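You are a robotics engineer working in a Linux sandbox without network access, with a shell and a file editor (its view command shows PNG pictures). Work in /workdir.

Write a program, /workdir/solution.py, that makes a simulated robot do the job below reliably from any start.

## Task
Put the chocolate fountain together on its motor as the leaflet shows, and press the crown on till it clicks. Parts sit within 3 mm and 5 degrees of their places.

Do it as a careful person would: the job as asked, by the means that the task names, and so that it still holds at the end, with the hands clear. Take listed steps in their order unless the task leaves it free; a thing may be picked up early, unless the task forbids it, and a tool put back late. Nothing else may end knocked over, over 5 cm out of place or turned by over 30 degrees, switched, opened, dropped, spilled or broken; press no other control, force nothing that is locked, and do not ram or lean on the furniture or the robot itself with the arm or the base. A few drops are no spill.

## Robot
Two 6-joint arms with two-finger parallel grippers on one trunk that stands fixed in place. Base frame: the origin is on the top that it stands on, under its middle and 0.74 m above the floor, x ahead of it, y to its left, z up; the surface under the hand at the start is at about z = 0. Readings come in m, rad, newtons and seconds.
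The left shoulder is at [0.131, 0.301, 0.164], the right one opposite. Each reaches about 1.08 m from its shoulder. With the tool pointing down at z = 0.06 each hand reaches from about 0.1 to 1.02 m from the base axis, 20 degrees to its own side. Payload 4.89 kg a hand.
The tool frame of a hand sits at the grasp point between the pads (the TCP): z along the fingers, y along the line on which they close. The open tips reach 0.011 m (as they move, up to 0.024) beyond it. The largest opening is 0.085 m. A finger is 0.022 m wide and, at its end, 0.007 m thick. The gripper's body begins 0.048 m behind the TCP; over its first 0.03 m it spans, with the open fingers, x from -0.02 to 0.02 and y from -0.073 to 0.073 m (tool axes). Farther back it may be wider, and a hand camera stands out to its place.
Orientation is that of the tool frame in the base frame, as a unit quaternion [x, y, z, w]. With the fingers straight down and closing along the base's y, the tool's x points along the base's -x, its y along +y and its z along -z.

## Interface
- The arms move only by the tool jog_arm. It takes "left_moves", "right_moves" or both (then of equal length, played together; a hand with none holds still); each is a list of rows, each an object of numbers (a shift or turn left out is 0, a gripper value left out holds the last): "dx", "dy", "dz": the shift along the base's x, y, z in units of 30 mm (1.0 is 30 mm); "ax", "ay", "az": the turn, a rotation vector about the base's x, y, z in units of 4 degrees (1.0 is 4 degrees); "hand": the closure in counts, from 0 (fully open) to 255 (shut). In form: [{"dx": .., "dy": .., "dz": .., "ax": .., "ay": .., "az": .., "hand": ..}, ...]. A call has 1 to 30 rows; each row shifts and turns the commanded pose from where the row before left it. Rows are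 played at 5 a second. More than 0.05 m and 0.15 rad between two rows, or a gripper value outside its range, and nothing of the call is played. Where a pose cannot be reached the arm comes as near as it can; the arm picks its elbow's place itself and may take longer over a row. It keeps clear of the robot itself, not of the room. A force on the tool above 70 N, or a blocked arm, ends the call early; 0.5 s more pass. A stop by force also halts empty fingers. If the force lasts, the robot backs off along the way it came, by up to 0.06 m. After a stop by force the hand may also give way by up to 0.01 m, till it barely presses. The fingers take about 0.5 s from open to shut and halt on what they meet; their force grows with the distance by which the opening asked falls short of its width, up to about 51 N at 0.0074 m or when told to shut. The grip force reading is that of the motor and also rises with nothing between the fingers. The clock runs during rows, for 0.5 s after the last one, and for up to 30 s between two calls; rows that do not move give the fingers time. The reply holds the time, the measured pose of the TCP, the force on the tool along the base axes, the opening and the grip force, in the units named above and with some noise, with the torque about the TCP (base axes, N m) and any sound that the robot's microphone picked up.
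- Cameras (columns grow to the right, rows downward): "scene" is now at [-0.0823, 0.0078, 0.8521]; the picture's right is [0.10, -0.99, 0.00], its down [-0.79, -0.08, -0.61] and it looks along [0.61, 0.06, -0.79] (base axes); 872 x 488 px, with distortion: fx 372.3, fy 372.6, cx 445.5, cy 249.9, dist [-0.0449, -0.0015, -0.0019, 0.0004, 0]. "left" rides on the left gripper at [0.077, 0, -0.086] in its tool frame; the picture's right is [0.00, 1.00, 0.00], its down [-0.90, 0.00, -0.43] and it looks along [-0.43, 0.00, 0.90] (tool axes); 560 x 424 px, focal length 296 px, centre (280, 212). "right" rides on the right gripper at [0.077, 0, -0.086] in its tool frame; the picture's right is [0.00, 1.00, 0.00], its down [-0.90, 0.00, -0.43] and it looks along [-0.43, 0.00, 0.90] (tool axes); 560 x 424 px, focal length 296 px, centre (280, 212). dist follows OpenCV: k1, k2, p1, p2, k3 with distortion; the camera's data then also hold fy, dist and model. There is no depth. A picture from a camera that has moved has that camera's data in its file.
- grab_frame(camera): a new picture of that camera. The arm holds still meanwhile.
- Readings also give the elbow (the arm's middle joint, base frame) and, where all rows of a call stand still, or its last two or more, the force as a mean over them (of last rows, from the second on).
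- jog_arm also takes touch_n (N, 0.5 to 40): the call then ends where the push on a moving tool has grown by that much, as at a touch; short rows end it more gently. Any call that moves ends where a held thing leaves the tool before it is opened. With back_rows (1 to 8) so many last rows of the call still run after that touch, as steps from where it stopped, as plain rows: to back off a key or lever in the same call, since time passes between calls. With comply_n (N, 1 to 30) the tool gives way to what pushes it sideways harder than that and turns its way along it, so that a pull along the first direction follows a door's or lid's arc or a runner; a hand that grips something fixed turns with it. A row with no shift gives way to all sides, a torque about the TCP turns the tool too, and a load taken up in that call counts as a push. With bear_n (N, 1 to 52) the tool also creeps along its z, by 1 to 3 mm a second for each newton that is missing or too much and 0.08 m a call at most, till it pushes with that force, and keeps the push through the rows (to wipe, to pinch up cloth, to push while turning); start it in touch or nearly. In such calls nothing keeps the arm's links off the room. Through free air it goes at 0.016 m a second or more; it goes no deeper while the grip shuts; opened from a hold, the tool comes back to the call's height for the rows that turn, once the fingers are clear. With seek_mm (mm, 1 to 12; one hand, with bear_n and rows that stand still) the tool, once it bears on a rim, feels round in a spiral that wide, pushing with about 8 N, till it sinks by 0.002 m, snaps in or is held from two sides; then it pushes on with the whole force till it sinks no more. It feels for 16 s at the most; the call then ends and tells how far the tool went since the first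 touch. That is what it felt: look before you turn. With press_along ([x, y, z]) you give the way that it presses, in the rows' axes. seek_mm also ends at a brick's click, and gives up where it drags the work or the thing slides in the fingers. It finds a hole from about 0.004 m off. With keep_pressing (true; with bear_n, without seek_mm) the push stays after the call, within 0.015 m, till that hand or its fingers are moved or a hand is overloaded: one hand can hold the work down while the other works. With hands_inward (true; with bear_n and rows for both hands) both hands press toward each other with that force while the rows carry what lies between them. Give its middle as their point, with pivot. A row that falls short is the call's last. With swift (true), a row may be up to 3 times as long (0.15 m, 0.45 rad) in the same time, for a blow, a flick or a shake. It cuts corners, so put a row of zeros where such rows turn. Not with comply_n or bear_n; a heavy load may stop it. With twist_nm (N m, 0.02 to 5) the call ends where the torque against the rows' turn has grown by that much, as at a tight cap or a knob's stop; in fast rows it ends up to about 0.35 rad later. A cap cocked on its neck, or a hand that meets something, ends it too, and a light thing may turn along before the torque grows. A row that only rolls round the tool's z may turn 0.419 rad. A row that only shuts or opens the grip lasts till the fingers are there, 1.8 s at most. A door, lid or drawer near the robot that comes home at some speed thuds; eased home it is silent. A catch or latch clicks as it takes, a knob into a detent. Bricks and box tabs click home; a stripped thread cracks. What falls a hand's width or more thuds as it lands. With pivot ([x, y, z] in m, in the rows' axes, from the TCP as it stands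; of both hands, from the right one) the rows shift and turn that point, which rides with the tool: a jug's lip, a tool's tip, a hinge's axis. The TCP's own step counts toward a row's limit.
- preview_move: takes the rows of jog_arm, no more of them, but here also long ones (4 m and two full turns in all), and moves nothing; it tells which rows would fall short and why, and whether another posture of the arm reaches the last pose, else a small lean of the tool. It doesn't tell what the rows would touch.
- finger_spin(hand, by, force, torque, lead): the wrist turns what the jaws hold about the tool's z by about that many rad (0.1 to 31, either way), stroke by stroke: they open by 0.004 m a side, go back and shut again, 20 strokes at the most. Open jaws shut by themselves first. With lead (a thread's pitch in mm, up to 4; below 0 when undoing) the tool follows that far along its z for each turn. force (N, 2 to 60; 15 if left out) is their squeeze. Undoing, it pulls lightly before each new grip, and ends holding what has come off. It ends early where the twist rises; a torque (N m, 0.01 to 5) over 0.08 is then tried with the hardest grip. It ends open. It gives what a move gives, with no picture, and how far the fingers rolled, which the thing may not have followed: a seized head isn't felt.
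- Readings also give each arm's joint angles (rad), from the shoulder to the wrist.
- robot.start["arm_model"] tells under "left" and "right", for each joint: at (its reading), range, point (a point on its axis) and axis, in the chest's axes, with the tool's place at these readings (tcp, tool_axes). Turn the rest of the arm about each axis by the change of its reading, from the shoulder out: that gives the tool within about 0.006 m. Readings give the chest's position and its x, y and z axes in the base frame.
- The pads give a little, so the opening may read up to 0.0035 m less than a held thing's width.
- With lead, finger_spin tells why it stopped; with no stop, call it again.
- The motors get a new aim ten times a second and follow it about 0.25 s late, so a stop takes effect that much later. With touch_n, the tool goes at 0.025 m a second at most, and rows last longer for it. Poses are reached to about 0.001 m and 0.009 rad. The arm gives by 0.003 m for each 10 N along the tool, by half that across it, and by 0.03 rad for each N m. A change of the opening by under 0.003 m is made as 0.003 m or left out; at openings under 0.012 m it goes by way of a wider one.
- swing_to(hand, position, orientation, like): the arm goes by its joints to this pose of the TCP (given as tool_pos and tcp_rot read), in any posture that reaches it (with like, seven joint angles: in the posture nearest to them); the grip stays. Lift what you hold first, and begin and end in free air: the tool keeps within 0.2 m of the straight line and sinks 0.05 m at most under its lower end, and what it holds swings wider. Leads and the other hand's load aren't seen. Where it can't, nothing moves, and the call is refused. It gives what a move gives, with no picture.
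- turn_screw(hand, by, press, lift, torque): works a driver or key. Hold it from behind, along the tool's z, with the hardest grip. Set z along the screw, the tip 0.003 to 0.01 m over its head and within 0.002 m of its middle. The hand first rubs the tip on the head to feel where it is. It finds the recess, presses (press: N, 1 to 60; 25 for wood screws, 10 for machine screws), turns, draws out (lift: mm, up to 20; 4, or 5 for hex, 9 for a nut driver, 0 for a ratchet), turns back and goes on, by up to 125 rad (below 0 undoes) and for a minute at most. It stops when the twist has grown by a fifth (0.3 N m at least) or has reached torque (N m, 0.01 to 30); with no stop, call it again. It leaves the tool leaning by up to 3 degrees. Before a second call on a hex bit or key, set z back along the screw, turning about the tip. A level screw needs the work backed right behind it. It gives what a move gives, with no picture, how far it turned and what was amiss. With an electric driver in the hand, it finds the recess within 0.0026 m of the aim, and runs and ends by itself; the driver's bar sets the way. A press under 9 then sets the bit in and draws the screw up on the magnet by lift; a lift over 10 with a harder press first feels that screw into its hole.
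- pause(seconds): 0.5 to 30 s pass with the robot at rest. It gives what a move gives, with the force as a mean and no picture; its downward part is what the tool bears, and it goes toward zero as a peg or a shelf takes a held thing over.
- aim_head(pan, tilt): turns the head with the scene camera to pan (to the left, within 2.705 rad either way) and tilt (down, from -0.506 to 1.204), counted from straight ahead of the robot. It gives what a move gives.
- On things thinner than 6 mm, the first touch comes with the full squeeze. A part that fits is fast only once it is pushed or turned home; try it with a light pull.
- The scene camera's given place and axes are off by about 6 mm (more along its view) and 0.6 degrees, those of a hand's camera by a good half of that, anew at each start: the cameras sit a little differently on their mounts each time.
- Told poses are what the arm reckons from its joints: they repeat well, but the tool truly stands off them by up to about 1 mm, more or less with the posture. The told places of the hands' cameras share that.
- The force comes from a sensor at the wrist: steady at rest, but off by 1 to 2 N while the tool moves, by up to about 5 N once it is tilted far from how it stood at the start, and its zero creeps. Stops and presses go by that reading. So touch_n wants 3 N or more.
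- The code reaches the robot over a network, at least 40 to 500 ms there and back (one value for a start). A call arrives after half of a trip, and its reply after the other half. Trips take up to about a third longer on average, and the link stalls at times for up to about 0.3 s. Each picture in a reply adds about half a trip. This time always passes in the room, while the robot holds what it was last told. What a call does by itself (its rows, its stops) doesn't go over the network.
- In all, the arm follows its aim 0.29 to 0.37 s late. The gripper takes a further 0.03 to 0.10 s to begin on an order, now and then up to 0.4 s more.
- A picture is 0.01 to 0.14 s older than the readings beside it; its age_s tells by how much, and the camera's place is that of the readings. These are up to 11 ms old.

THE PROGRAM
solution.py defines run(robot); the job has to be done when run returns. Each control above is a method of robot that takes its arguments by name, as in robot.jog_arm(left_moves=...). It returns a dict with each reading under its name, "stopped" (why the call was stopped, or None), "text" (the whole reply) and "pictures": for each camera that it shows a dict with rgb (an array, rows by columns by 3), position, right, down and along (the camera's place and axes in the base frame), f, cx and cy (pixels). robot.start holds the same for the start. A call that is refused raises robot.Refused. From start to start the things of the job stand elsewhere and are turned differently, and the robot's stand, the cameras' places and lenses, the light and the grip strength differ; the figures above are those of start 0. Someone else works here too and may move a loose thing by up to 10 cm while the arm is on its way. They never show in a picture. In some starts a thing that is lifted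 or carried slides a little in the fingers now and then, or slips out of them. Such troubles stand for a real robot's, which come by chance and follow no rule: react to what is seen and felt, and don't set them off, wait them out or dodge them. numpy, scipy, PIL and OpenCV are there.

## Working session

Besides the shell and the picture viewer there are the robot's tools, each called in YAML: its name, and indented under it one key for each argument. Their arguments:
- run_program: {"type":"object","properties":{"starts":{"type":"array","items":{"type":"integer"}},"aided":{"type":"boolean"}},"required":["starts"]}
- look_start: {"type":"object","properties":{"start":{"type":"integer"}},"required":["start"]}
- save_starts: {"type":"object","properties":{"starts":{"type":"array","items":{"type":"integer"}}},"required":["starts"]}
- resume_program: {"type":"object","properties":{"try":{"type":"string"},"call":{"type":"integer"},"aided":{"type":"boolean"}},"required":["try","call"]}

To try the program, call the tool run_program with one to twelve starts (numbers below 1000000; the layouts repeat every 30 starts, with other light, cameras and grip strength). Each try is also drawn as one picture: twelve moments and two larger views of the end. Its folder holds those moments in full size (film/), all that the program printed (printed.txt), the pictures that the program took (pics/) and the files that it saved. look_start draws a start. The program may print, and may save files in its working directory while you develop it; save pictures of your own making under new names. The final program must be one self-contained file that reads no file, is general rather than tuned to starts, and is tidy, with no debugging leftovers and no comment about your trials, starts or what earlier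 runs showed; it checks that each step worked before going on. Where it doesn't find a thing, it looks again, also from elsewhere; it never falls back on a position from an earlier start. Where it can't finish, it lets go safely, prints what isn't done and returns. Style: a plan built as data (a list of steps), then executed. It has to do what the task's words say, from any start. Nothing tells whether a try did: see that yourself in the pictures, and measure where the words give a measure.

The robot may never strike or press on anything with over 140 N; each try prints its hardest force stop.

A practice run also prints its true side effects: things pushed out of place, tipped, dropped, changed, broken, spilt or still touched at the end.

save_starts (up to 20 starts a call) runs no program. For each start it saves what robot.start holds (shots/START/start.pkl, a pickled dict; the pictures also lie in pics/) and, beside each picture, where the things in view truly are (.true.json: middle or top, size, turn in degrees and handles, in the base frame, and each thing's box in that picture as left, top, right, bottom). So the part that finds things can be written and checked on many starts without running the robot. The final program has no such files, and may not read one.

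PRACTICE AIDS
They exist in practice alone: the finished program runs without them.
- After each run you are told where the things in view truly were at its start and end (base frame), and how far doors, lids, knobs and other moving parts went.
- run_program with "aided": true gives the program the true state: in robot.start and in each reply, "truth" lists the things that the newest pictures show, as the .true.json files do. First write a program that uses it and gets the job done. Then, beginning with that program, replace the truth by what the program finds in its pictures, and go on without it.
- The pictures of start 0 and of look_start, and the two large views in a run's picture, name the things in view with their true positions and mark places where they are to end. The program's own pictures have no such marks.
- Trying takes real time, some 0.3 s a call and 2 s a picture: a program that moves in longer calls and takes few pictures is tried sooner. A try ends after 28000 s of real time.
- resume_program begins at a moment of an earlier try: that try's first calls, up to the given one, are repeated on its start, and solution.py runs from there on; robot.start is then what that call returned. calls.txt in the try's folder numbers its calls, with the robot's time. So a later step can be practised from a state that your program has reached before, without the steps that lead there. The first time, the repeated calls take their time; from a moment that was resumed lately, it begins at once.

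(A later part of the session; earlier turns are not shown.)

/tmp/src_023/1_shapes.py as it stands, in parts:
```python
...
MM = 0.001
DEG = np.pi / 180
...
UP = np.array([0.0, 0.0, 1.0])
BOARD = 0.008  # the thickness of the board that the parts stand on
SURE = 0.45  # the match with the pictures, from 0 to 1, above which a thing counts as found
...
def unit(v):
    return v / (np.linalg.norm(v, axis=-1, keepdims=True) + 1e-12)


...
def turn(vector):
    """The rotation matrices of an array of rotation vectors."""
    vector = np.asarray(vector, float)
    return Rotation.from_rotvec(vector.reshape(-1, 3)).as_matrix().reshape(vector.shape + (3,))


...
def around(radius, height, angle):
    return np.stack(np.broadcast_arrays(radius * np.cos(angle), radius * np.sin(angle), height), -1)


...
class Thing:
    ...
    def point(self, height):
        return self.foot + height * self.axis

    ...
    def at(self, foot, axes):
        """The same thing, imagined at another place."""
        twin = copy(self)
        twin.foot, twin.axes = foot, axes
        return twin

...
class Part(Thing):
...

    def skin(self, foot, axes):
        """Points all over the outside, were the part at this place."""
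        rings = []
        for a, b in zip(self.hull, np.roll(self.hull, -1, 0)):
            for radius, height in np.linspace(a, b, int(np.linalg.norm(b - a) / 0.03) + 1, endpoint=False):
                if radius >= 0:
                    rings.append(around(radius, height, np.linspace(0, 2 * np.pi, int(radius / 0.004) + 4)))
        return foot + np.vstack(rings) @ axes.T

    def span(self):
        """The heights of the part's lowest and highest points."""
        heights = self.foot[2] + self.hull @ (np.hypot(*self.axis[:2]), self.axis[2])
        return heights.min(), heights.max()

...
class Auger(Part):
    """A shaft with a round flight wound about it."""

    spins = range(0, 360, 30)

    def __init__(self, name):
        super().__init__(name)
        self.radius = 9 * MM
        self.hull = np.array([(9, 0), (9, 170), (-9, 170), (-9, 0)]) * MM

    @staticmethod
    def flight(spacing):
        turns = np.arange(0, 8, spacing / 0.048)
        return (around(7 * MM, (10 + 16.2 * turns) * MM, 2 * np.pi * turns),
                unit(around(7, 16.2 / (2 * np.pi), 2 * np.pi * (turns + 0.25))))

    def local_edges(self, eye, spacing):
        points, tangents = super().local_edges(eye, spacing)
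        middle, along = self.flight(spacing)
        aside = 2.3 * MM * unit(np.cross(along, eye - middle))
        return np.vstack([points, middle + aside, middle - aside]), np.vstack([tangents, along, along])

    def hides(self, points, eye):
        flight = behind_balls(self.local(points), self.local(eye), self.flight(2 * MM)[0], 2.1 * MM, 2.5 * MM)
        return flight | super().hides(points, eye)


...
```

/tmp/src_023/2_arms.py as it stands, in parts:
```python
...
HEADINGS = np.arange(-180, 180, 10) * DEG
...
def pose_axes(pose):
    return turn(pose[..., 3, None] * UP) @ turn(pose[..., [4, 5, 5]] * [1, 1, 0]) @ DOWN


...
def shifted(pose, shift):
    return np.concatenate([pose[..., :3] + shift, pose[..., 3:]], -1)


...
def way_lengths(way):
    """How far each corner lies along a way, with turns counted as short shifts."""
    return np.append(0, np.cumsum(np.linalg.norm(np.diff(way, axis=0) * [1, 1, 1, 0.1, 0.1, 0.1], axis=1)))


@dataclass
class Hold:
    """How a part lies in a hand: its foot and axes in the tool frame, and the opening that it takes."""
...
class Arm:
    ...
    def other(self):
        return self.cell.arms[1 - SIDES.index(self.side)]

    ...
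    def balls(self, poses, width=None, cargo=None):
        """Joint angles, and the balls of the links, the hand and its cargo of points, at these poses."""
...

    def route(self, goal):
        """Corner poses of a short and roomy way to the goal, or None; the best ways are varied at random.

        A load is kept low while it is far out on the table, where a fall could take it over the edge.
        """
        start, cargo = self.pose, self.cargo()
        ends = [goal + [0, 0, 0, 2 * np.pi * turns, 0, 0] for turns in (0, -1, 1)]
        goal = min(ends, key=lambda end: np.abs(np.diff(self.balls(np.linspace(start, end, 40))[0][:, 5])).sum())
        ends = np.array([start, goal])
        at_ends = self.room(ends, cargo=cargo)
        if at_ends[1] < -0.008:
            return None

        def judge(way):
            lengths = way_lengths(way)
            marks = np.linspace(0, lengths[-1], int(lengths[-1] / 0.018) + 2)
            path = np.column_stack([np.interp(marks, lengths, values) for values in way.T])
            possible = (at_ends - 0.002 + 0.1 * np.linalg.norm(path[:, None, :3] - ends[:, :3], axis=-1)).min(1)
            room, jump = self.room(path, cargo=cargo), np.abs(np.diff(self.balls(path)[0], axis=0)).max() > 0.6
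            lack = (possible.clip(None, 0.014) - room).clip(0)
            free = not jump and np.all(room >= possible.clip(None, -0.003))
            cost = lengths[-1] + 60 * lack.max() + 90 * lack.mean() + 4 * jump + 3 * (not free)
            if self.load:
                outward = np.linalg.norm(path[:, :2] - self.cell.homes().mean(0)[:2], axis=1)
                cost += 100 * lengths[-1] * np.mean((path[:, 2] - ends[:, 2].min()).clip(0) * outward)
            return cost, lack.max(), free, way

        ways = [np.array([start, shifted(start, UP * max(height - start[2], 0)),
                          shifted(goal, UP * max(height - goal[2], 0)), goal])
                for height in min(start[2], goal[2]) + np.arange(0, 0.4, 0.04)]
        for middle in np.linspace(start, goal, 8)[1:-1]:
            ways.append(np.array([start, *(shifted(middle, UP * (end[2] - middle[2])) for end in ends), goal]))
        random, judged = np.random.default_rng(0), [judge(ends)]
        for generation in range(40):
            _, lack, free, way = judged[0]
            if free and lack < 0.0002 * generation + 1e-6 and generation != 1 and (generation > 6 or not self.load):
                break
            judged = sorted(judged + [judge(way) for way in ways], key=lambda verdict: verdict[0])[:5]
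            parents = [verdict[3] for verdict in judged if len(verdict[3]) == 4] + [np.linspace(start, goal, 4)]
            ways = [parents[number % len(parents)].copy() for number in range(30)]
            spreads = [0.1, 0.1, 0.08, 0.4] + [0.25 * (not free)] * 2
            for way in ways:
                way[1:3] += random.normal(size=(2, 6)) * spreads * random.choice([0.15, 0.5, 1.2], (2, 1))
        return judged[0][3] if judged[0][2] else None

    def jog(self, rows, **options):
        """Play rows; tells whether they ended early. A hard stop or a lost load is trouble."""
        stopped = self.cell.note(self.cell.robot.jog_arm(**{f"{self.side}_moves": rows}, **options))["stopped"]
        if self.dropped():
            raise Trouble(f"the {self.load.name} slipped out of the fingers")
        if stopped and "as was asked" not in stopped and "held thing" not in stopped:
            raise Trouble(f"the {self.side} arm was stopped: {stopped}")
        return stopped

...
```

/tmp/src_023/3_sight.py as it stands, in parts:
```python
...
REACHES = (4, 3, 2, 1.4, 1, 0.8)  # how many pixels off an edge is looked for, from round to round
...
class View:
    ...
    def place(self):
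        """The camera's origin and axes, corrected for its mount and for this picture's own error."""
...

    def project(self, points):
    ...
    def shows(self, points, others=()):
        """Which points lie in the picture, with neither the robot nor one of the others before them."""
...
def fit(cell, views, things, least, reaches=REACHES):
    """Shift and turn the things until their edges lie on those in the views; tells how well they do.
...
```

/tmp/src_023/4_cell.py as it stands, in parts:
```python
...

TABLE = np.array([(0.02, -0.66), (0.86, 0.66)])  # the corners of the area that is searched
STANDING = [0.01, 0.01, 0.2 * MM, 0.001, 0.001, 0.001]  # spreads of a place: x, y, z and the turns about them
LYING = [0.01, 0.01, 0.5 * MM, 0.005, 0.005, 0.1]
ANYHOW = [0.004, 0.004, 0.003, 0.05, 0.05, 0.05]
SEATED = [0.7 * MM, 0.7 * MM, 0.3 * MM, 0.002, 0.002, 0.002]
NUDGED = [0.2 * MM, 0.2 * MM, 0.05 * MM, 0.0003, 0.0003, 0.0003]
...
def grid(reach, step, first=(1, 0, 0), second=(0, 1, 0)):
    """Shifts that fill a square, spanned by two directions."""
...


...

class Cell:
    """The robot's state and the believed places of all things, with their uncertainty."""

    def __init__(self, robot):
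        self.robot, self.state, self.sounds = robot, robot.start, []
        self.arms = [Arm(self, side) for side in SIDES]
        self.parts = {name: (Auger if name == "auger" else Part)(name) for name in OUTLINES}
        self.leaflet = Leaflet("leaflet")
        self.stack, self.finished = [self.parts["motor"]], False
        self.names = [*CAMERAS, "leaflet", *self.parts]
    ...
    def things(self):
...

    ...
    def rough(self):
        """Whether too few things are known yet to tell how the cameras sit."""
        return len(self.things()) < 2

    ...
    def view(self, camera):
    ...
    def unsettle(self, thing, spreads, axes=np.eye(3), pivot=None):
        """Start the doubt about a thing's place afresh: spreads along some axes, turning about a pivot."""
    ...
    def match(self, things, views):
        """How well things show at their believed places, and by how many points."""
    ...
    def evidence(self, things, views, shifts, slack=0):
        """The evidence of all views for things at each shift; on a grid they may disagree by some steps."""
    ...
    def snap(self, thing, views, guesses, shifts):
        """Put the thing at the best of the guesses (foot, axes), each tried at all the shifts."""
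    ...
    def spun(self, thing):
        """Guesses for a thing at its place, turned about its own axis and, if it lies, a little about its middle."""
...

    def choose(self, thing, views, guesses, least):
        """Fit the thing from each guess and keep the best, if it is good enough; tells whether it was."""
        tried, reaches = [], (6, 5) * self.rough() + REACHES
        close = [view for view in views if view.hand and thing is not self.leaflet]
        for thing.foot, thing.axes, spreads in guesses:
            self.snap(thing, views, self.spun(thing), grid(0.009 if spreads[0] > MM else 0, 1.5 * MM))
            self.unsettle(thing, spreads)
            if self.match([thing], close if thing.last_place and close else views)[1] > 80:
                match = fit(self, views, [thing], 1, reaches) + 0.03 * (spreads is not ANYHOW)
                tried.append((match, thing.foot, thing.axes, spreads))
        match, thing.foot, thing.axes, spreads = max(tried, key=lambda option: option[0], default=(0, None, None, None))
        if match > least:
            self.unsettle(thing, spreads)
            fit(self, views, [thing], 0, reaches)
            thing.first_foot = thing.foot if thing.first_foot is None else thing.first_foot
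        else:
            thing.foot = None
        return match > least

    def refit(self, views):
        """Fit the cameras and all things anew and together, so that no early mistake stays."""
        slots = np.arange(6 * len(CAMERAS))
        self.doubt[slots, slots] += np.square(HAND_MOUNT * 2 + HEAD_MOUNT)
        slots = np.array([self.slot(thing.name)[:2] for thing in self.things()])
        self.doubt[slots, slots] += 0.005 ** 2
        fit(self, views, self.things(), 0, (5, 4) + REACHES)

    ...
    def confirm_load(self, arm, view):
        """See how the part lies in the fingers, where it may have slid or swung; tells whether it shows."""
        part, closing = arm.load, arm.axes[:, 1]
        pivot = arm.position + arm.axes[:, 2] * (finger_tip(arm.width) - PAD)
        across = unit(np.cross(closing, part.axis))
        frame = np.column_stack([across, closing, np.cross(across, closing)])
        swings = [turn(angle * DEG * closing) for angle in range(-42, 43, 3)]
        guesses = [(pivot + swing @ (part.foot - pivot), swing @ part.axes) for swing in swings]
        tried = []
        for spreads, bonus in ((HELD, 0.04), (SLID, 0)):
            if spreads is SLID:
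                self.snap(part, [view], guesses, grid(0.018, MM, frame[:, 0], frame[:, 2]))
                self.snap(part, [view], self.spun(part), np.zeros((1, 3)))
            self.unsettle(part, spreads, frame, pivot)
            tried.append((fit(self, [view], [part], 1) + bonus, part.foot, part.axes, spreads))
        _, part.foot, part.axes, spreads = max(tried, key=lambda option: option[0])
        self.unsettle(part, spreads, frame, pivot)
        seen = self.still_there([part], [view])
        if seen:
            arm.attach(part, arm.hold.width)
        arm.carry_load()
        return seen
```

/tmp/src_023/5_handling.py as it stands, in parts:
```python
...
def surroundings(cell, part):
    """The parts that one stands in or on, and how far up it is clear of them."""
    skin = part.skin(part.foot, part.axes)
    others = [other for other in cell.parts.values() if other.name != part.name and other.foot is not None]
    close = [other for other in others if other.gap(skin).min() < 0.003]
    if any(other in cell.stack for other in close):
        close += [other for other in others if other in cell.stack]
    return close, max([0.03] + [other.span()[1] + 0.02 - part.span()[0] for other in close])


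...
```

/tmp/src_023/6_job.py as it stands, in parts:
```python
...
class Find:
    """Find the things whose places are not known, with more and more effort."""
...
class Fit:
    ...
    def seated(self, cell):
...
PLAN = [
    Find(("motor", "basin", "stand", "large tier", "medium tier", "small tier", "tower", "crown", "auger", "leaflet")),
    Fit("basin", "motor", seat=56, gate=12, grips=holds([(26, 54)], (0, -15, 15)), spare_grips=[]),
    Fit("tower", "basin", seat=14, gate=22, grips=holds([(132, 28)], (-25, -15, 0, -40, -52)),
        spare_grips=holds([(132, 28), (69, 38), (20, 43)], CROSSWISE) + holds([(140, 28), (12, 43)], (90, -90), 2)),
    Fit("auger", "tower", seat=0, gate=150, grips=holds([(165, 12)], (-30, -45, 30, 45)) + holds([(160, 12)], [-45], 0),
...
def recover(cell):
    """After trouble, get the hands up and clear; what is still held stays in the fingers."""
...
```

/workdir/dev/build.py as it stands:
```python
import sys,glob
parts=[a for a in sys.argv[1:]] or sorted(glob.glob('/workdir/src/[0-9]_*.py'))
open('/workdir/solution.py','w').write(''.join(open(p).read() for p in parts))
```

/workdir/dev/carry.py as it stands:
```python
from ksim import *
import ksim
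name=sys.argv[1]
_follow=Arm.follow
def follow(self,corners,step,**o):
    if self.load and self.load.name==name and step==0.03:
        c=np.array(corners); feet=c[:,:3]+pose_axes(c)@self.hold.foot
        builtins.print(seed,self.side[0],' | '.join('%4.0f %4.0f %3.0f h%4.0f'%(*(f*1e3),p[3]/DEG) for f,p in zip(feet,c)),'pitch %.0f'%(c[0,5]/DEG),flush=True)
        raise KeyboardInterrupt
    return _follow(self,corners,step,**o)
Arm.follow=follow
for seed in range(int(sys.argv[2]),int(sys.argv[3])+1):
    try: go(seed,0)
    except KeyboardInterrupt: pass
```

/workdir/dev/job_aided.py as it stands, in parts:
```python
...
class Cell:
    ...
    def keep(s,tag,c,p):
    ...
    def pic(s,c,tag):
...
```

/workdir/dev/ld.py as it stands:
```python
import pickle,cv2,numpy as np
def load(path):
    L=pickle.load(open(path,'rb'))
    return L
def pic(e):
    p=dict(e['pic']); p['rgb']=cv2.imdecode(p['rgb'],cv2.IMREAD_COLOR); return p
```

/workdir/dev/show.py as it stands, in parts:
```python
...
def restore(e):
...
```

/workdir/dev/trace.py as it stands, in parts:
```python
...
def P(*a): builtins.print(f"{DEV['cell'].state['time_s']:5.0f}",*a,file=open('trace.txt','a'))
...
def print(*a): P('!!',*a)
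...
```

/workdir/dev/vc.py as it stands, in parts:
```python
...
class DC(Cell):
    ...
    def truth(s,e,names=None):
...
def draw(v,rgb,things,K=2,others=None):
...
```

```bash
cd /workdir && python - <<'E'
import re
p='src/2_arms.py'; s=open(p).read()
old=s[s.index('    def route(self, goal):'):s.index('    def jog(self, rows')]
new='''    def route(self, goal):
        """Corner poses of a short and roomy way to the goal, or None; the best ways are varied at random.

        A load is kept low while it is far out on the table, where a fall could take it over the edge.
        """
        start, cargo = self.pose, self.cargo()
        ends = [goal + [0, 0, 0, 2 * np.pi * turns, 0, 0] for turns in (0, -1, 1)]
        goal = min(ends, key=lambda end: np.abs(np.diff(self.balls(np.linspace(start, end, 40))[0][:, 5])).sum())
        ends = np.array([start, goal])
        at_ends = self.room(ends, cargo=cargo)
        if at_ends[1] < -0.008:
            return None

        def judge(way):
            lengths = way_lengths(way)
            marks = np.linspace(0, lengths[-1], int(lengths[-1] / 0.018) + 2)
            path = np.column_stack([np.interp(marks, lengths, values) for values in way.T])
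            possible = (at_ends - 0.002 + 0.1 * np.linalg.norm(path[:, None, :3] - ends[:, :3], axis=-1)).min(1)
            room, jump = self.room(path, cargo=cargo), np.abs(np.diff(self.balls(path)[0], axis=0)).max() > 0.6
            lack = (possible.clip(None, 0.014) - room).clip(0)
            free = not jump and np.all(room >= possible.clip(None, -0.003))
            cost = lengths[-1] + 60 * lack.max() + 90 * lack.mean() + 4 * jump + 3 * (not free)
            if self.load:
                fall = (path[:, 2] - ends[:, 2].min()).clip(0, 0.15) + 0.01
                cost += 600 * lengths[-1] * np.mean(fall * exposure(path[:, :3] + pose_axes(path) @ self.hold.foot))
            return cost, lack.max(), free, way

        ways = plain_ways(start, goal) + (low_ways(start, goal) if self.load else [])
        random, judged = np.random.default_rng(0), [judge(ends)]
        for generation in range(40):
            _, lack, free, way = judged[0]
            if free and lack < 0.0002 * generation + 1e-6 and generation != 1 and (generation > 8 or not self.load):
                break
            judged = sorted(judged + [judge(way) for way in ways], key=lambda verdict: verdict[0])[:5]
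            parents = [verdict[3] for verdict in judged if len(verdict[3]) > 2] + [np.linspace(start, goal, 4)]
            ways = [parents[number % len(parents)].copy() for number in range(30)]
            spreads = [0.1, 0.1, 0.08, 0.4] + [0.25 * (not free)] * 2
            for inner in (way[1:-1] for way in ways):
                inner += random.normal(size=inner.shape) * spreads * random.choice([0.15, 0.5, 1.2], (len(inner), 1))
        return judged[0][3] if judged[0][2] else None

'''
s=s.replace(old,new)
s=s.replace('''@dataclass
class Hold:''','''def plain_ways(start, goal):
    """Ways that go over the top at some height, and ways that keep level and change height on the spot."""
    ways = [np.array([start, shifted(start, UP * max(height - start[2], 0)),
                      shifted(goal, UP * max(height - goal[2], 0)), goal])
            for height in min(start[2], goal[2]) + np.arange(0, 0.4, 0.04)]
    return ways + [np.array([start, *(shifted(middle, UP * (end[2] - middle[2])) for end in (start, goal)), goal])
                   for middle in np.linspace(start, goal, 8)[1:-1]]


def low_ways(start, goal):
    """Ways that keep at the start's height, curve round to some side of the goal and rise there."""
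    ways, apart = [], start - goal
    for radius in (0.13, 0.17, 0.22):
        for swing in np.arange(-150, 151, 25) * DEG:
            way = goal + np.outer([1, 0.6, 0.3, 0.15, 0], apart)
            reach = np.array([max(1.25 * radius, (np.hypot(*apart[:2]) + radius) / 2), radius, radius])
            bearing = np.arctan2(apart[1], apart[0]) + swing * np.array([0.5, 1, 1])
            way[1:4, :3] = goal[:3] + around(reach, np.array([apart[2], apart[2], 0.015]), bearing)
            ways.append(way)
    return ways


def exposure(points):
    """A measure of how easily a thing that fell at these points would leave the table."""
    return np.exp(-np.abs(points[:, None, :2] - TABLE) / 0.1).sum((1, 2))


@dataclass
class Hold:''')
open(p,'w').write(s)
p='src/4_cell.py'; s=open(p).read()
line='TABLE = np.array([(0.02, -0.66), (0.86, 0.66)])  # the corners of the area that is searched\n'
s=s.replace(line,''); open(p,'w').write(s)
p='src/1_shapes.py'; s=open(p).read()
s=s.replace('BOARD = 0.008',line.replace('the corners of the area that is searched','the corners of an area that takes in the table')+'BOARD = 0.008'); open(p,'w').write(s)
p='src/5_handling.py'; s=open(p).read()
s=s.replace('max([0.03] + [other.span()','max([0.02] + [other.span()'); open(p,'w').write(s)
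E
cd dev; (python carry.py tower 0 14 > /tmp/c1.txt & python carry.py tower 15 29 > /tmp/c2.txt; wait); cat /tmp/c1.txt /tmp/c2.txt
```

```text
0 l  659   33  28 h -20 |  611  -62  31 h -23 |  522  -79  22 h -23 |  489  -64 135 h -35 |  500   70 124 h -20 pitch -25
1 r  651 -214  28 h -10 |  548 -215  28 h  -2 |  477 -171  28 h   4 |  477 -170 139 h   7 |  493  -41 124 h  10 pitch -25
2 r  674  -77  28 h  20 |  575 -121  28 h  24 |  485  -78  28 h  27 |  485  -78 139 h  28 |  543   39 124 h  30 pitch -25
3 l  635   50  28 h -20 |  554  122  28 h -24 |  456  107  28 h -27 |  456  106 139 h -28 |  477  -22 124 h -30 pitch -25
4 l  701   77  28 h -20 |  672  150  22 h -28 |  551  167  28 h -26 |  560  158 131 h -27 |  575   28 124 h -30 pitch -25
5 r  640 -138  28 h  10 |  542 -152  28 h  14 |  494  -65  28 h  17 |  494  -65 139 h  18 |  608   -3 124 h  20 pitch -25
6 l  705   -1  28 h -20 |  625 -101  28 h -20 |  509  -48  28 h -20 |  509  -48 139 h -20 |  585   57 124 h -20 pitch -25
7 l  657   58  28 h -20 |  654  -76  31 h -27 |  538 -109  22 h -30 |  505  -93 135 h -44 |  526   40 124 h -30 pitch -25
8 l  693 -150  28 h -30 |  630 -167  26 h -30 |  583 -143  45 h -36 |  565 -124 142 h -29 |  491  -19 124 h -30 pitch -25
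9 r  529 -356  28 h -10 |  452 -267  24 h   5 |  435 -167  34 h  20 |  432 -125 136 h  27 |  475  -10 124 h  30 pitch -25
10 r  635  -52  28 h   0 |  586 -104  31 h   1 |  526 -109  22 h   4 |  494  -94 135 h  -7 |  489   39 124 h  10 pitch -25
11 r  683 -203  28 h  10 |  543 -183  28 h  22 |  462 -104  28 h  31 |  462 -103 139 h  35 |  480   26 124 h  40 pitch -25
12 l  624   70  28 h -20 |  587   77  28 h -28 |  547   53  28 h -34 |  547   53 139 h -37 |  528  -76 124 h -40 pitch -25
13 l  670   94  28 h -20 |  621  110  28 h -24 |  575  110  28 h -27 |  575  110 139 h -28 |  491   11 124 h -30 pitch -25
14 l  673 -174  28 h -30 |  574 -194  31 h -33 |  506 -168  22 h -33 |  473 -152 135 h -45 |  488  -19 124 h -30 pitch -25
15 r  612 -218  28 h  10 |  535 -173  15 h  19 |  508 -102  18 h  23 |  526  -60 143 h  29 |  658  -22 124 h  30 pitch -25
16 l  637    6  28 h -20 |  609  -94  28 h -24 |  514 -123  28 h -27 |  514 -124 139 h -29 |  477    1 124 h -30 pitch -25
17 l  534 -346  28 h -50 |  521 -238  19 h -18 |  467  -82 135 h -39 |  493   31 124 h -30 pitch -25
18 l  699  148  28 h -10 |  623  157  28 h -18 |  555  140  28 h -24 |  555  139 139 h -27 |  472   39 124 h -30 pitch -25
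19 l  584 -219  28 h -40 |  540 -169  28 h -36 |  518 -113  28 h -33 |  518 -113 139 h -32 |  560   10 124 h -30 pitch -25
20 r  690 -128  28 h  10 |  581 -162  26 h  18 |  508 -119  45 h  18 |  489  -99 142 h  28 |  472   25 124 h  30 pitch -25
21 r  537 -337  28 h -10 |  528 -232  19 h  28 |  483  -81 135 h  14 |  514   28 124 h  30 pitch -25
22 r  473  -58  28 h  30 |  454  -23  28 h  34 |  461   22  28 h  37 |  461   22 139 h  38 |  573   88 124 h  40 pitch -25
23 r  708 -213  28 h -30 |  587 -198  28 h -22 |  514 -133  28 h -16 |  514 -132 139 h -13 |  537   -4 124 h -10 pitch -25
24 r  651 -329  28 h -50 |  528 -257  28 h -42 |  497 -149  28 h -36 |  497 -149 139 h -33 |  616  -96 124 h -30 pitch -25
25 r  621 -176  28 h  10 |  523 -173  28 h  18 |  456 -128  28 h  24 |  456 -128 139 h  27 |  481   -0 124 h  30 pitch -25
26 l  540   77  28 h -20 |  558   83  28 h -24 |  527   72  28 h -27 |  527   72 139 h -28 |  404   30 124 h -30 pitch -25
27 l  600 -261  28 h -40 |  510 -214  37 h -44 |  465 -124  26 h -38 |  471  -94 136 h -45 |  529   23 124 h -30 pitch -25
28 l  520 -266  28 h -50 |  494 -130  28 h -38 |  520   -5  28 h -29 |  521   -4 139 h -25 |  599  100 124 h -20 pitch -25
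29 r  639 -155  28 h  10 |  558  -83  28 h  18 |  534    2  28 h  24 |  534    2 139 h  27 |  631   89 124 h  30 pitch -25
```

```bash
cd /workdir && sed -i 's/fall = (path\[:, 2\] - ends\[:, 2\].min()).clip(0, 0.15) + 0.01/fall = np.abs(path[:, 2] - ends[:, 2].min()).clip(0, 0.15) + 0.01/' src/2_arms.py && awk '$2>255 && $2<305' runs/023_start1024/calls.txt | tr '\n' ';'; cat runs/025_start1024/log.pkl > /dev/null; cd dev; python - <<'E'
from ld import *
L=load('/workdir/runs/025_start1024/log.pkl'); print(L[30]['T']['fountain auger'])
E
cat > resume.py <<'E'


# ======== development: go on from a moment at which a part has just been dropped ========
LOST,WHERE='medium tier',(0.575,0.17,0.15)
_Cell_init=Cell.__init__
class Lose:
    tries=1; did=False
    def done(self,cell): return self.did
    def run(self,cell):
        self.did=True; recover(cell); Find(tuple(n for n in PLAN[1].names if n!=LOST)).run(cell)
        for s in PLAN:
            if isinstance(s,Fit):
                if s.name==LOST or not s.seated(cell): break
                cell.stack.append(cell.parts[s.name])
        cell.parts[LOST].last_place=np.array(WHERE),np.eye(3); P('stack',[p.name for p in cell.stack])
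PLAN.insert(0,Lose())
E
```

```text
131 257.2 s jog_arm;132 258.8 s jog_arm;133 261.7 s jog_arm;134 263.1 s jog_arm;135 265.4 s jog_arm;136 265.5 s grab_frame;137 265.8 s grab_frame;138 268.2 s jog_arm;139 269.9 s jog_arm;140 270.0 s grab_frame;141 272.9 s jog_arm;142 273.0 s grab_frame;143 276.2 s jog_arm;144 276.4 s grab_frame;145 278.7 s jog_arm;146 278.8 s grab_frame;147 280.0 s jog_arm;148 281.8 s jog_arm;149 283.3 s jog_arm;150 287.1 s jog_arm;151 288.8 s jog_arm;152 291.1 s jog_arm;153 294.3 s jog_arm;154 294.5 s grab_frame;155 298.6 s jog_arm;156 298.8 s grab_frame;{'name': 'fountain auger', 'centre': [0.68, -0.133, 0.017], 'size': [0.019, 0.019, 0.17], 'yaw': 166.0, 'tilt': 90, 'foot_top_z': [0.006, 0.029]}
```

```bash
cd /workdir && python dev/build.py src/[0-9]_*.py dev/trace.py dev/resume.py
```

```text
(no output)
```

resume_program:
  try: "023_start1024"
  call: 152
  aided: true

```text
start 1024: the program ran to its end; ended at 903 s after 209 calls; force stops 0; side effects: none; picture: runs/026_start1024/film.png
truly, at the start (base frame, m): fountain motor middle [0.575, 0.028, 0.042], turned 86.0 degrees; fountain basin middle [0.481, -0.21, 0.028], turned 89.0 degrees; fountain tower middle [0.701, 0.077, 0.083], turned -51.0 degrees; fountain auger middle [0.62, -0.321, 0.097], turned 89.0 degrees; large fountain tier middle [0.483, 0.37, 0.026], turned 89.0 degrees; medium fountain tier middle [0.643, 0.248, 0.026], turned -68.0 degrees; small fountain tier middle [0.421, 0.188, 0.026], turned 114.0 degrees; fountain crown middle [0.584, 0.384, 0.022], turned 3.0 degrees; grey prep board middle [0.539, 0.039, 0.004], turned 89.0 degrees; auger stand middle [0.62, -0.321, 0.026], turned 89.0 degrees; fountain leaflet middle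 [0.229, -0.117, 0.133], turned 90.0 degrees
truly, at the end (base frame, m): fountain motor middle [0.575, 0.028, 0.042], turned 86.0 degrees; fountain basin middle [0.575, 0.028, 0.084], turned 109.0 degrees; fountain tower middle [0.576, 0.028, 0.153], turned -61.0 degrees; fountain auger middle [0.577, 0.029, 0.163], turned 122.0 degrees; large fountain tier middle [0.576, 0.028, 0.133], turned 39.0 degrees; medium fountain tier middle [0.571, 0.132, 0.052], turned -61.0 degrees; small fountain tier middle [0.421, 0.188, 0.026], turned 114.0 degrees; fountain crown middle [0.584, 0.384, 0.022], turned 3.0 degrees; fountain leaflet middle [0.229, -0.117, 0.133], turned 90.0 degrees
```

```bash
cd /workdir; cut -c1-150 runs/026_start1024/trace.txt | head -60; cd dev; python - <<'E'
from ld import *
L=load('/workdir/runs/026_start1024/log.pkl'); print(len(L),L[-1]['T']['medium fountain tier']); print([(i,e['cam'][0],int(e['state']['time_s'])) for i,e in enumerate(L)][:40])
E
```

```text
  292 == find all things cpu 1
  306   fit v0 stand 0.66/546 err [ 0.2  0.4 -0. ] tilt 0.0/0 0.66 0.66 0.40 0.40
  306   fit v0 small tier 0.52/132 err [ 0.2 -4.1 -0. ] tilt 0.0/0 0.52 0.52 0.33 0.29
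  306   fit v0 stand+ 0.64/679 err [0.2 0.5 0. ] tilt 0.0/0 
  306   fit v0 leaflet 0.84/727 err [ 1.8 -0.7 -0.2] tilt 0.1/0 0.84 0.69 0.44 0.36
  306   fit v0 stand+ 0.74/1400 err [ 0.4  0.2 -0. ] tilt 0.0/0 
  364   fit v0 crown 0.59/390 err [ 1.7 -0.7 -0.1] tilt 0.0/0 0.59 0.59 0.59 0.59
  364   fit v0 crown+ 0.74/4480 err [ 2.3 -1.4 -0.1] tilt 0.0/0 
  364   fit v0 large tier 0.42/137 err [-309.7 -293.3 -107.2] tilt 0.0/0 0.42 0.27 0.27 0.26
  364   fit v0 small tier+ 0.73/4562 err [ 2.1 -1.  -0.4] tilt 0.0/0 
  436   fit v7 motor 0.45/375 err [-499.9  685.5   20. ] tilt 98.9/0 0.45 0.45 0.45 0.42
  436   fit v7 large tier+ 0.72/5923 err [-310.8 -293.  -107.7] tilt 0.1/0 
  436   fit v7 tower 0.47/341 err [-371.7 -329.3 -133.7] tilt 94.9/0 0.47 0.44 0.43 0.40
  436   fit v7 tower+ 0.71/6129 err [-370.9 -329.4 -134.3] tilt 95.2/0 
  436   fit v7 auger 0.41/68 err [-360.1 -279.1 -145.8] tilt 84.5/0 0.41 0.26 0.25 0.23
  436   fit v7 tower+ 0.72/6167 err [-370.6 -329.7 -134.8] tilt 95.6/0 
  495 !! Trouble in the step '<<run_path>.Lose object at 0x7f9e51fa5940>': not found: basin
  495 == find all things cpu 1401
  644   fit v40 medium tier 0.46/277 err [226.8 402.5 -15.9] tilt 128.7/35 0.46 0.46 0.40 0.40
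  644   fit v40 tower+ 0.69/6460 err [-370.3 -330.1 -135.2] tilt 95.8/0 
  703 !! Trouble in the step 'find all things': not found: basin
  703 == find all things cpu 1662
  903 !! Trouble in the step 'find all things': not found: basin
  903 !! Not done: find all things; put the basin on the motor; put the tower on the basin; put the auger on the tower; put the large tier on the towe
  903 END cpu 1750 98 pictures
98 {'name': 'medium fountain tier', 'centre': [0.571, 0.132, 0.052], 'size': [0.102, 0.102, 0.036], 'yaw': -61.0, 'tilt': 35, 'foot_top_z': [0.001, 0.103]}
[(0, 'l', 292), (1, 'r', 292), (2, 's', 292), (3, 'r', 297), (4, 'r', 305), (5, 'l', 338), (6, 'l', 341), (7, 'l', 344), (8, 'r', 353), (9, 'r', 356), (10, 'r', 358), (11, 's', 360), (12, 's', 362), (13, 's', 364), (14, 'l', 399), (15, 'l', 403), (16, 'l', 405), (17, 'r', 425), (18, 'r', 427), (19, 'r', 430), (20, 's', 431), (21, 's', 434), (22, 's', 435), (23, 'l', 468), (24, 'l', 471), (25, 'l', 473), (26, 'r', 484), (27, 'r', 486), (28, 'r', 489), (29, 's', 491), (30, 's', 493), (31, 's', 495), (32, 'l', 495), (33, 'r', 495), (34, 's', 495), (35, 'l', 530), (36, 'r', 534), (37, 'r', 543), (38, 'l', 552), (39, 'l', 554)]
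```

```bash
cd /workdir && python - <<'E'
p='src/1_shapes.py'; s=open(p).read()
old=s[s.index('    def skin(self, foot, axes):'):s.index('    def span(self):')]
new='''    def skin(self, foot, axes, step=0.03):
        """Points all over the outside, about a step apart, were the part at this place."""
        rings = []
        for a, b in zip(self.hull, np.roll(self.hull, -1, 0)):
            for radius, height in np.linspace(a, b, int(np.linalg.norm(b - a) / step) + 1, endpoint=False):
                if radius >= 0:
                    rings.append(around(radius, height, np.linspace(0, 2 * np.pi, int(7.5 * radius / step) + 4)))
        return foot + np.vstack(rings) @ axes.T

'''
s=s.replace(old,new); open(p,'w').write(s)
p='src/4_cell.py'; s=open(p).read()
s=s.replace('''class Cell:
''','''def propped(part, stack):
    """The ways (foot, axes) in which a part can rest on or against the stack, were that at x = y = 0, on its +x side.

    The part is raised, at all tilts and distances, till it is free of the board and the stack's section;
    it can rest so if it then bears on them all round its centre of mass.
    """
    solid = np.zeros((600, 400), np.uint8)  # by height and radius, in mm
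    solid[:round(BOARD / MM)] = 1
    for thing in stack:
        cv2.fillPoly(solid, [np.int32(np.round((thing.outline + (0, thing.foot[2])) / MM))], 1)
    clearance, heights = cv2.distanceTransform(1 - solid, cv2.DIST_L2, 3), np.arange(len(solid))[:, None]
    rise = np.minimum.accumulate(np.where(solid, len(solid), heights)[::-1])[::-1] - heights
    skin, rests = part.skin(-part.balance * UP, np.eye(3), 0.008), []
    step, distances = 0.02 / max(part.height, 0.09), np.arange(0.03, 0.18, 0.006)
    for tilt in np.arange(step / 2, np.pi, step):
        for axes in turn(np.arange(0, 2 * np.pi, step / np.sin(tilt))[:, None] * UP) @ turn([0, tilt, 0]):
            x, y, z = (skin @ axes.T).T
            column = np.int32(np.hypot(distances[:, None] + x, y) / MM)
            row = np.tile(np.int32((z - z.min() + BOARD) / MM), (len(distances), 1))
            for _ in range(8):
                row += rise[row, column].max(1, keepdims=True)
            bears = clearance[row, column] < 4
            reach = np.where(bears[..., None], (skin @ axes.T) @ around(1, 0, HEADINGS[::4]).T, -1).max(1)
            for index in np.flatnonzero((reach.min(1) > -0.005) & (bears & (row > 15)).any(1))[::2]:
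                rests.append((np.array([distances[index], 0, row[index].min() * MM - z.min()])
                              - part.balance * axes[:, 2], axes))
    return rests


class Cell:
''')
s=s.replace('''    def choose(self, thing, views, guesses, least):''','''    def scan_stack(self, part, views):
        """The most likely guesses for a part that has fallen on the stack or against it."""
        rests, found = propped(part, self.stack), []
        shifts = np.array([(x, y, 0) for x in np.arange(-9, 10, 3) for y in np.arange(-33, 34, 3)]) * MM
        for spin in turn(HEADINGS[::3, None] * UP):
            centre, best = self.stack[0].foot * [1, 1, 0], []
            probes = centre + around(0.11, np.array([[0.02], [0.06], [0.11]]), np.linspace(-0.5, 0.5, 5)) @ spin.T
            useful = sorted((view for view in views if view.hand),
                            key=lambda view: -view.shows(probes.reshape(-1, 3), self.stack).sum())[:2]
            for foot, axes in rests:
                twin = part.at(centre + spin @ foot, spin @ axes)
                scores = self.evidence([twin], useful, shifts @ spin.T)
                best.append((scores.max(), twin.foot + spin @ shifts[scores.argmax()], twin.axes, PROPPED))
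            found += sorted(best, key=lambda guess: -guess[0])[:4]
        return [guess[1:] for guess in sorted(found, key=lambda guess: -guess[0])[:12]]

    def choose(self, thing, views, guesses, least):''')
s=s.replace('SEATED = [','PROPPED = [0.005, 0.005, 0.004, 0.1, 0.1, 0.1]\nSEATED = [')
open(p,'w').write(s)
E
cd dev; cat > t28.py <<'E'
from show import *
L=load('/workdir/runs/026_start1024/log.pkl')
c=restore(L[13]); c.truth(L[-1]); c.all['medium tier'].foot=None
names=['motor','basin','tower','auger','large tier','medium tier','small tier','crown']
for k in range(1,8):
    st=[c.all[n] for n in names[:k]]; p=c.all[names[k]]
    if k>5: c.all['medium tier'].foot=c.all['tower'].point(.067)
    if k>6: c.all['small tier'].foot=c.all['tower'].point(.095)
    t=time.process_time(); R=propped(p,st); print(p.name,len(R),'on board',sum(p.at(*r).span()[0]<.014 for r in R),round(time.process_time()-t,1))
for i in range(32,70):
    e=L[i]; print(i,e['cam'],np.round(e['pic']['position'],2),end='; ')
E
python t28.py
```

```text
basin 228 on board 74 0.7
tower 1322 on board 167 0.9
auger 1354 on board 317 0.7
large tier 415 on board 79 0.4
medium tier 431 on board 81 0.3
small tier 508 on board 79 0.2
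crown 812 on board 106 0.1
32 left [0.17 0.68 0.42]; 33 right [ 0.2  -0.29  0.44]; 34 scene [-0.09  0.    0.85]; 35 left [0.28 0.61 0.42]; 36 right [ 0.31 -0.24  0.44]; 37 right [ 0.19 -0.17  0.44]; 38 left [0.57 0.25 0.44]; 39 left [ 0.52 -0.05  0.44]; 40 left [0.27 0.1  0.44]; 41 right [ 0.57 -0.25  0.44]; 42 right [0.52 0.06 0.44]; 43 right [ 0.27 -0.1   0.44]; 44 scene [-0.09  0.03  0.85]; 45 scene [-0.09 -0.03  0.85]; 46 scene [-0.09 -0.    0.85]; 47 left [0.64 0.4  0.44]; 48 left [0.6  0.09 0.44]; 49 left [0.35 0.24 0.44]; 50 right [ 0.47 -0.32  0.44]; 51 right [ 0.6  -0.09  0.44]; 52 right [ 0.35 -0.24  0.44]; 53 scene [-0.1   0.03  0.85]; 54 scene [-0.1  -0.04  0.85]; 55 scene [-0.09 -0.    0.85]; 56 left [0.5  0.44 0.44]; 57 left [0.45 0.14 0.44]; 58 left [0.2  0.29 0.44]; 59 right [ 0.59 -0.27  0.44]; 60 right [ 0.45 -0.14  0.44]; 61 right [ 0.2  -0.29  0.44]; 62 scene [-0.1   0.04  0.85]; 63 scene [-0.1  -0.04  0.85]; 64 scene [-0.09  0.    0.85]; 65 left [0.18 0.68 0.42]; 66 right [ 0.2  -0.29  0.44]; 67 scene [-0.09  0.    0.85]; 68 left [0.28 0.61 0.42]; 69 right [ 0.31 -0.24  0.44]; 
```

```bash
cd /workdir && sed -i 's|step, distances = 0.02 / max(part.height, 0.09),|step, distances = 0.022 / max(part.height, 2 * part.radius),|' src/4_cell.py && cd dev && cat > t28.py <<'E'
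from show import *
L=load('/workdir/runs/026_start1024/log.pkl')
c=restore(L[13]); c.truth(L[-1]); p=c.all['medium tier']; p.foot=None; p.last_place=np.array([.57,.17,.1]),np.eye(3)
c.stack=[c.all[n] for n in ['motor','basin','tower','auger','large tier']]
views=[c.view(L[int(i)]) for i in sys.argv[1:]]
print(fit(c,views,c.things(),0,(5,4)+REACHES))
t=time.process_time(); G=c.scan_stack(p,views); print('cpu',time.process_time()-t)
for g in G:
    q=p.at(*g[:2]); ok=c.choose(p,views,[g],.99); 
    p.foot,p.axes=g[:2]; c.snap(p,views,c.spun(p),grid(.009,1.5*MM)); c.unsettle(p,g[2]); m=fit(c,views,[p],1); 
    print(q.point(.018)*1e3,q.axis,round(m,2),c.match([p],views)[1]); p.foot=None
print(c.choose(p,views,G,.3),p.point(.018)*1e3,p.axis,c.match([p],views))
E
python t28.py 38 39 40 46 & python t28.py 47 48 49 55 > /tmp/o2.txt; wait; cat /tmp/o2.txt
```

```text
0.6886397936097323
cpu 20.288108887
[572.26 131.21  56.06] [-0.21  0.65  0.73] 0.66 258
[685.24  38.36 109.03] [ 0.93 -0.    0.38] 0.34 322
[685.24  47.36 109.03] [0.93 0.   0.38] 0.34 322
[567.19 128.36  56.06] [0.   0.69 0.73] 0.64 257
[665.25   5.23 113.99] [-0.89  0.02 -0.46] 0.53 326
[642.27  25.42 156.99] [-0.89  0.02 -0.46] 0.3 374
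[661.32  53.54  44.99] [-0.85 -0.26 -0.46] 0.35 82
[665.3   47.3  115.99] [-0.89 -0.01 -0.46] 0.44 323
[654.45   4.53 134.99] [-0.89  0.02 -0.46] 0.5 359
[653.3   17.3  136.99] [-0.89 -0.01 -0.46] 0.49 352
[544.72   5.78 160.04] [ 0.69  0.35 -0.64] 0.28 386
[644.03  84.33  36.04] [-0.69 -0.35 -0.64] 0.38 29
True [571.99 132.3   53.25] [-0.11  0.58  0.81] (np.float64(0.6634405703786423), 272)
0.6827952404792244
cpu 22.853158182
[573.01 131.3   56.06] [-0.21  0.65  0.73] 0.74 441
[573.94 134.45  56.06] [0.   0.69 0.73] 0.74 438
[573.94 133.7   49.63] [0.   0.51 0.86] 0.75 449
[571.82 133.52  49.63] [0.2  0.47 0.86] 0.44 459
[537.71  76.9  152.58] [ 0.95 -0.16 -0.26] 0.26 275
[527.16 -53.77  62.1 ] [-0.5  -0.87 -0.05] 0.24 203
[534.05 -51.84  44.99] [ 0.23  0.86 -0.46] 0.16 211
[541.91 -34.22 120.03] [-0.46 -0.8   0.38] 0.25 267
[589.3  115.76 122.25] [-0.59 -0.58  0.56] 0.24 564
[541.92 -34.22 120.03] [-0.46 -0.8   0.38] 0.26 267
[530.24  74.31 160.1 ] [-0.85  0.52 -0.05] 0.26 398
[589.98 114.9   44.99] [-0.43 -0.78 -0.46] 0.25 351
True [572.21 132.59  51.72] [-0.09  0.57  0.82] (np.float64(0.7454400475705389), 448)
```

```bash
cd /workdir && python - <<'E'
p='src/4_cell.py'; s=open(p).read()
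old=s[s.index('    def choose(self, thing, views, guesses, least):'):s.index('    def refit(self, views):')]
new='''    def objection(self, thing, views):
        """How much it speaks against a thing's place that edges of the stack show which it would hide."""
        stack, foot, clearness = [part for part in self.stack if part in self.things()], thing.foot, []
        if thing in stack or not stack:
            return 0
        for thing.foot in (None, foot):
            match, count = self.match(stack, views)
            clearness.append((match - 0.3) * count)
        return max(clearness[0] - clearness[1], 0) / (self.match([thing], views)[1] + 10)

    def choose(self, thing, views, guesses, least):
        """Fit the thing from each guess and keep the best, if it is good enough; tells whether it was."""
        reaches = (6, 5) * self.rough() + REACHES
        close = [view for view in views if view.hand and thing is not self.leaflet]

        def rated(guess):
            thing.foot, thing.axes, spreads = guess
            self.snap(thing, views, self.spun(thing), grid(0.009 if spreads[0] > MM else 0, 1.5 * MM))
            self.unsettle(thing, spreads)
            if self.match([thing], close if thing.last_place and close else views)[1] <= 80:
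                return 0, guess
            match = fit(self, views, [thing], 1, reaches) + 0.03 * (spreads[2] < MM)
            return match - self.objection(thing, views), (thing.foot, thing.axes, spreads)

        match, (foot, axes, spreads) = max(map(rated, guesses), key=lambda rating: rating[0], default=(0, [None] * 3))
        if match > 0.8 * least and isinstance(thing, Auger) and spreads is not SEATED:
            slid = [(foot + turns * Auger.PITCH * axes[:, 2], axes, spreads) for turns in (0, -1, 1)]
            match, (foot, axes, spreads) = max(map(rated, slid), key=lambda rating: rating[0])
        thing.foot, thing.axes = foot if match > least else None, axes
        if match > least:
            self.unsettle(thing, spreads)
            fit(self, views, [thing], 0, reaches)
            thing.first_foot = thing.foot if thing.first_foot is None else thing.first_foot
        return match > least

'''
s=s.replace(old,new); open(p,'w').write(s)
p='src/1_shapes.py'; s=open(p).read()
s=s.replace('''    spins = range(0, 360, 30)
''','''    PITCH = 16.2 * MM
    spins = range(0, 360, 30)
''')
s=s.replace('''        return (around(7 * MM, (10 + 16.2 * turns) * MM, 2 * np.pi * turns),
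                unit(around(7, 16.2 / (2 * np.pi), 2 * np.pi * (turns + 0.25))))''','''        return (around(7 * MM, 10 * MM + Auger.PITCH * turns, 2 * np.pi * turns),
                unit(around(7 * MM, Auger.PITCH / (2 * np.pi), 2 * np.pi * (turns + 0.25))))''')
open(p,'w').write(s)
E
cd dev; sed -i 's/print(q.point(.018)\*1e3,q.axis,round(m,2),c.match(\[p\],views)\[1\]); p.foot=None/print(q.point(.018)*1e3,q.axis,round(m,2),c.match([p],views)[1]); p.foot=None/' t28.py; python - <<'E'
s=open('t28.py').read()
a=s.index('for g in G:'); b=s.index("print(c.choose(p,views,G,.3)")
s=s[:a]+'''_o=Cell.objection
def ob(self,t,v):
    r=_o(self,t,v); print(t.point(.018)*1e3,t.axis,'%.2f'%self.match([t],v)[0],'obj %.2f'%r); return r
Cell.objection=ob
'''+s[b:]
open('t28.py','w').write(s)
E
python t28.py 38 39 40 46 & python t28.py 47 48 49 55 > /tmp/o2.txt; wait; cat /tmp/o2.txt
cat > t29.py <<'E'
from show import *
L=load('/workdir/runs/025_start1024/log.pkl')
e=L[29]; c=restore(e); p=c.all['auger']; p.foot=None; p.last_place=L[28]['places']['auger'][0]+[0.05,0.2,0],np.eye(3)
views=[c.view(L[i]) for i in range(29,33)]
f,a=L[33]['places']['auger']
_o=Cell.objection
def ob(self,t,v):
    r=_o(self,t,v); print(t.point(.085)*1e3,t.axis,'%.2f'%self.match([t],v)[0],'obj %.2f'%r); return r
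Cell.objection=ob
print(c.choose(p,views,[(f,a,LYING)],.41),p.point(.085),L[32]['T']['fountain auger']['centre'])
E
python t29.py
```

```text
0.6886397936097063
cpu 19.796618355
[572.26 131.21  56.06] [-0.21  0.65  0.73] 0.47 obj 0.00
[685.24  41.36 109.03] [ 0.93 -0.03  0.38] 0.26 obj 0.00
[685.24  41.36 109.03] [ 0.93 -0.02  0.38] 0.26 obj 0.00
[568.69 129.86  56.06] [0.   0.69 0.73] 0.48 obj 0.00
[665.25   2.23 113.99] [-0.89 -0.   -0.46] 0.48 obj 0.04
[643.77  25.42 156.99] [-0.89  0.02 -0.46] 0.42 obj 0.06
[662.82  44.54  44.99] [-0.86 -0.22 -0.46] 0.32 obj 0.00
[665.3   53.3  115.99] [-0.89  0.01 -0.46] 0.38 obj 0.04
[654.45  -1.47 134.99] [-0.89 -0.   -0.46] 0.47 obj 0.05
[653.3   14.3  136.99] [-0.89  0.01 -0.46] 0.45 obj 0.05
[544.72   5.78 160.04] [ 0.69  0.35 -0.64] 0.23 obj 0.36
True [571.99 132.3   53.25] [-0.11  0.58  0.81] (np.float64(0.6634405703786451), 272)
0.6827952404792362
cpu 22.846139261
[573.01 131.3   56.06] [-0.21  0.65  0.73] 0.40 obj 0.00
[570.94 131.45  56.06] [0.   0.69 0.73] 0.39 obj 0.00
[572.44 132.2   49.63] [0.   0.51 0.86] 0.47 obj 0.00
[568.82 133.52  49.63] [0.2  0.47 0.86] 0.35 obj 0.00
[540.71  85.9  152.58] [ 0.95 -0.19 -0.26] 0.16 obj 0.15
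[531.66 -55.27  62.1 ] [-0.45 -0.89 -0.05] 0.20 obj 0.07
[532.55 -48.84  44.99] [ 0.28  0.84 -0.46] 0.16 obj 0.00
[538.91 -32.72 120.03] [-0.49 -0.79  0.38] 0.20 obj 0.12
[587.8  117.26 122.25] [-0.59 -0.58  0.56] 0.19 obj 0.08
[538.92 -32.72 120.03] [-0.48 -0.79  0.38] 0.20 obj 0.12
[528.74  71.31 160.1 ] [-0.88  0.47 -0.05] 0.23 obj 0.18
[589.98 114.9   44.99] [-0.45 -0.76 -0.46] 0.23 obj 0.01
True [572.21 132.59  51.72] [-0.09  0.57  0.82] (np.float64(0.74544004757055), 448)
[ 676.41 -150.51   17.79] [-0.25 -0.97  0.  ] 0.42 obj 0.00
[ 676.41 -150.51   17.79] [-0.25 -0.97  0.  ] 0.42 obj 0.00
[ 680.46 -133.32   17.74] [-0.25 -0.97  0.  ] 0.42 obj 0.00
[ 672.35 -166.19   17.84] [-0.25 -0.97  0.  ] 0.39 obj 0.00
True [ 0.68 -0.15  0.02] [0.68, -0.133, 0.017]
```

```bash
cd /workdir/dev && cat > t30.py <<'E'
from show import *
L=load('/workdir/runs/026_start1024/log.pkl')
c=restore(L[13]); c.truth(L[-1]); p=c.all['medium tier']; p.foot=None; p.last_place=np.array([.57,.17,.1]),np.eye(3)
c.stack=[c.all[n] for n in ['motor','basin','tower','auger','large tier']]
A=[c.view(L[i]) for i in (38,39,40,46)]; B=[c.view(L[i]) for i in (47,48,49,55)]
fit(c,A+B,c.things(),0,(5,4)+REACHES)
G=c.scan_stack(p,A); keep=c.doubt.copy(),dict(c.mounts),[(t,t.foot,t.axes) for t in c.things()]
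for g in G:
    if c.choose(p,A,[g],.35): print(p.point(.018)*1e3,p.axis,'%.2f'%c.match([p],A)[0],'-> other views %.2f'%fit(c,B,[p],1),c.match([p],B)[1])
    p.foot=None; c.doubt,c.mounts=keep[0].copy(),dict(keep[1])
    for t,f,a in keep[2]: t.foot,t.axes=f,a
E
python t30.py & cat > t29.py <<'E'
from show import *
L=load('/workdir/runs/025_start1024/log.pkl')
e=L[29]; c=restore(e); p=c.all['auger']; p.last_place=L[28]['places']['auger'][0]+[0.05,0.2,0],np.eye(3)
views=[c.view(L[i]) for i in range(29,33)]
f,a=L[33]['places']['auger']; ims=[]
for k in (0,-1):
    c.choose(p,views,[(f+k*.0162*a[:,2],a,SEATED)],.1); p.foot=f+k*.0162*a[:,2]; p.axes=a; c.unsettle(p,LYING); print(k,fit(c,views,[p],0),p.point(.085),[np.round(v.match(p,c.things())) for v in views])
    row=[]
    for v,i in zip(views[:3],range(29,32)):
        im=draw(v,pic(L[i])['rgb'],[p],3,c.things()); x,y=np.int32(v.project(p.point(.085))*3); im=np.pad(im,((280,280),(280,280),(0,0))); row.append(im[y:y+560,x:x+560])
    ims.append(np.hstack(row))
cv2.imwrite('/tmp/a.png',np.vstack(ims)[...,::-1])
E
python t29.py; wait
```

```text
0 0.4452753627335017 [ 0.68 -0.15  0.02] [array([110., 236.]), array([111., 237.]), array([104., 236.]), array([37., 91.])]
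-1 0.44950213305869674 [ 0.68 -0.13  0.02] [array([107., 233.]), array([111., 238.]), array([109., 241.]), array([37., 90.])]
[572.1  131.82  53.17] [-0.11  0.58  0.81] 0.66 -> other views 0.73 447
[570.61 130.74  54.63] [-0.07  0.6   0.8 ] 0.65 -> other views 0.74 443
[571.36 131.59  54.07] [-0.1   0.57  0.82] 0.70 -> other views 0.74 449
[642.19  18.49 158.45] [-0.89  0.   -0.46] 0.50 -> other views 0.18 361
[665.85   0.68 111.73] [-0.89  0.   -0.46] 0.53 -> other views 0.13 268
[655.38  -5.5  132.  ] [-0.89  0.   -0.46] 0.50 -> other views 0.17 323
```

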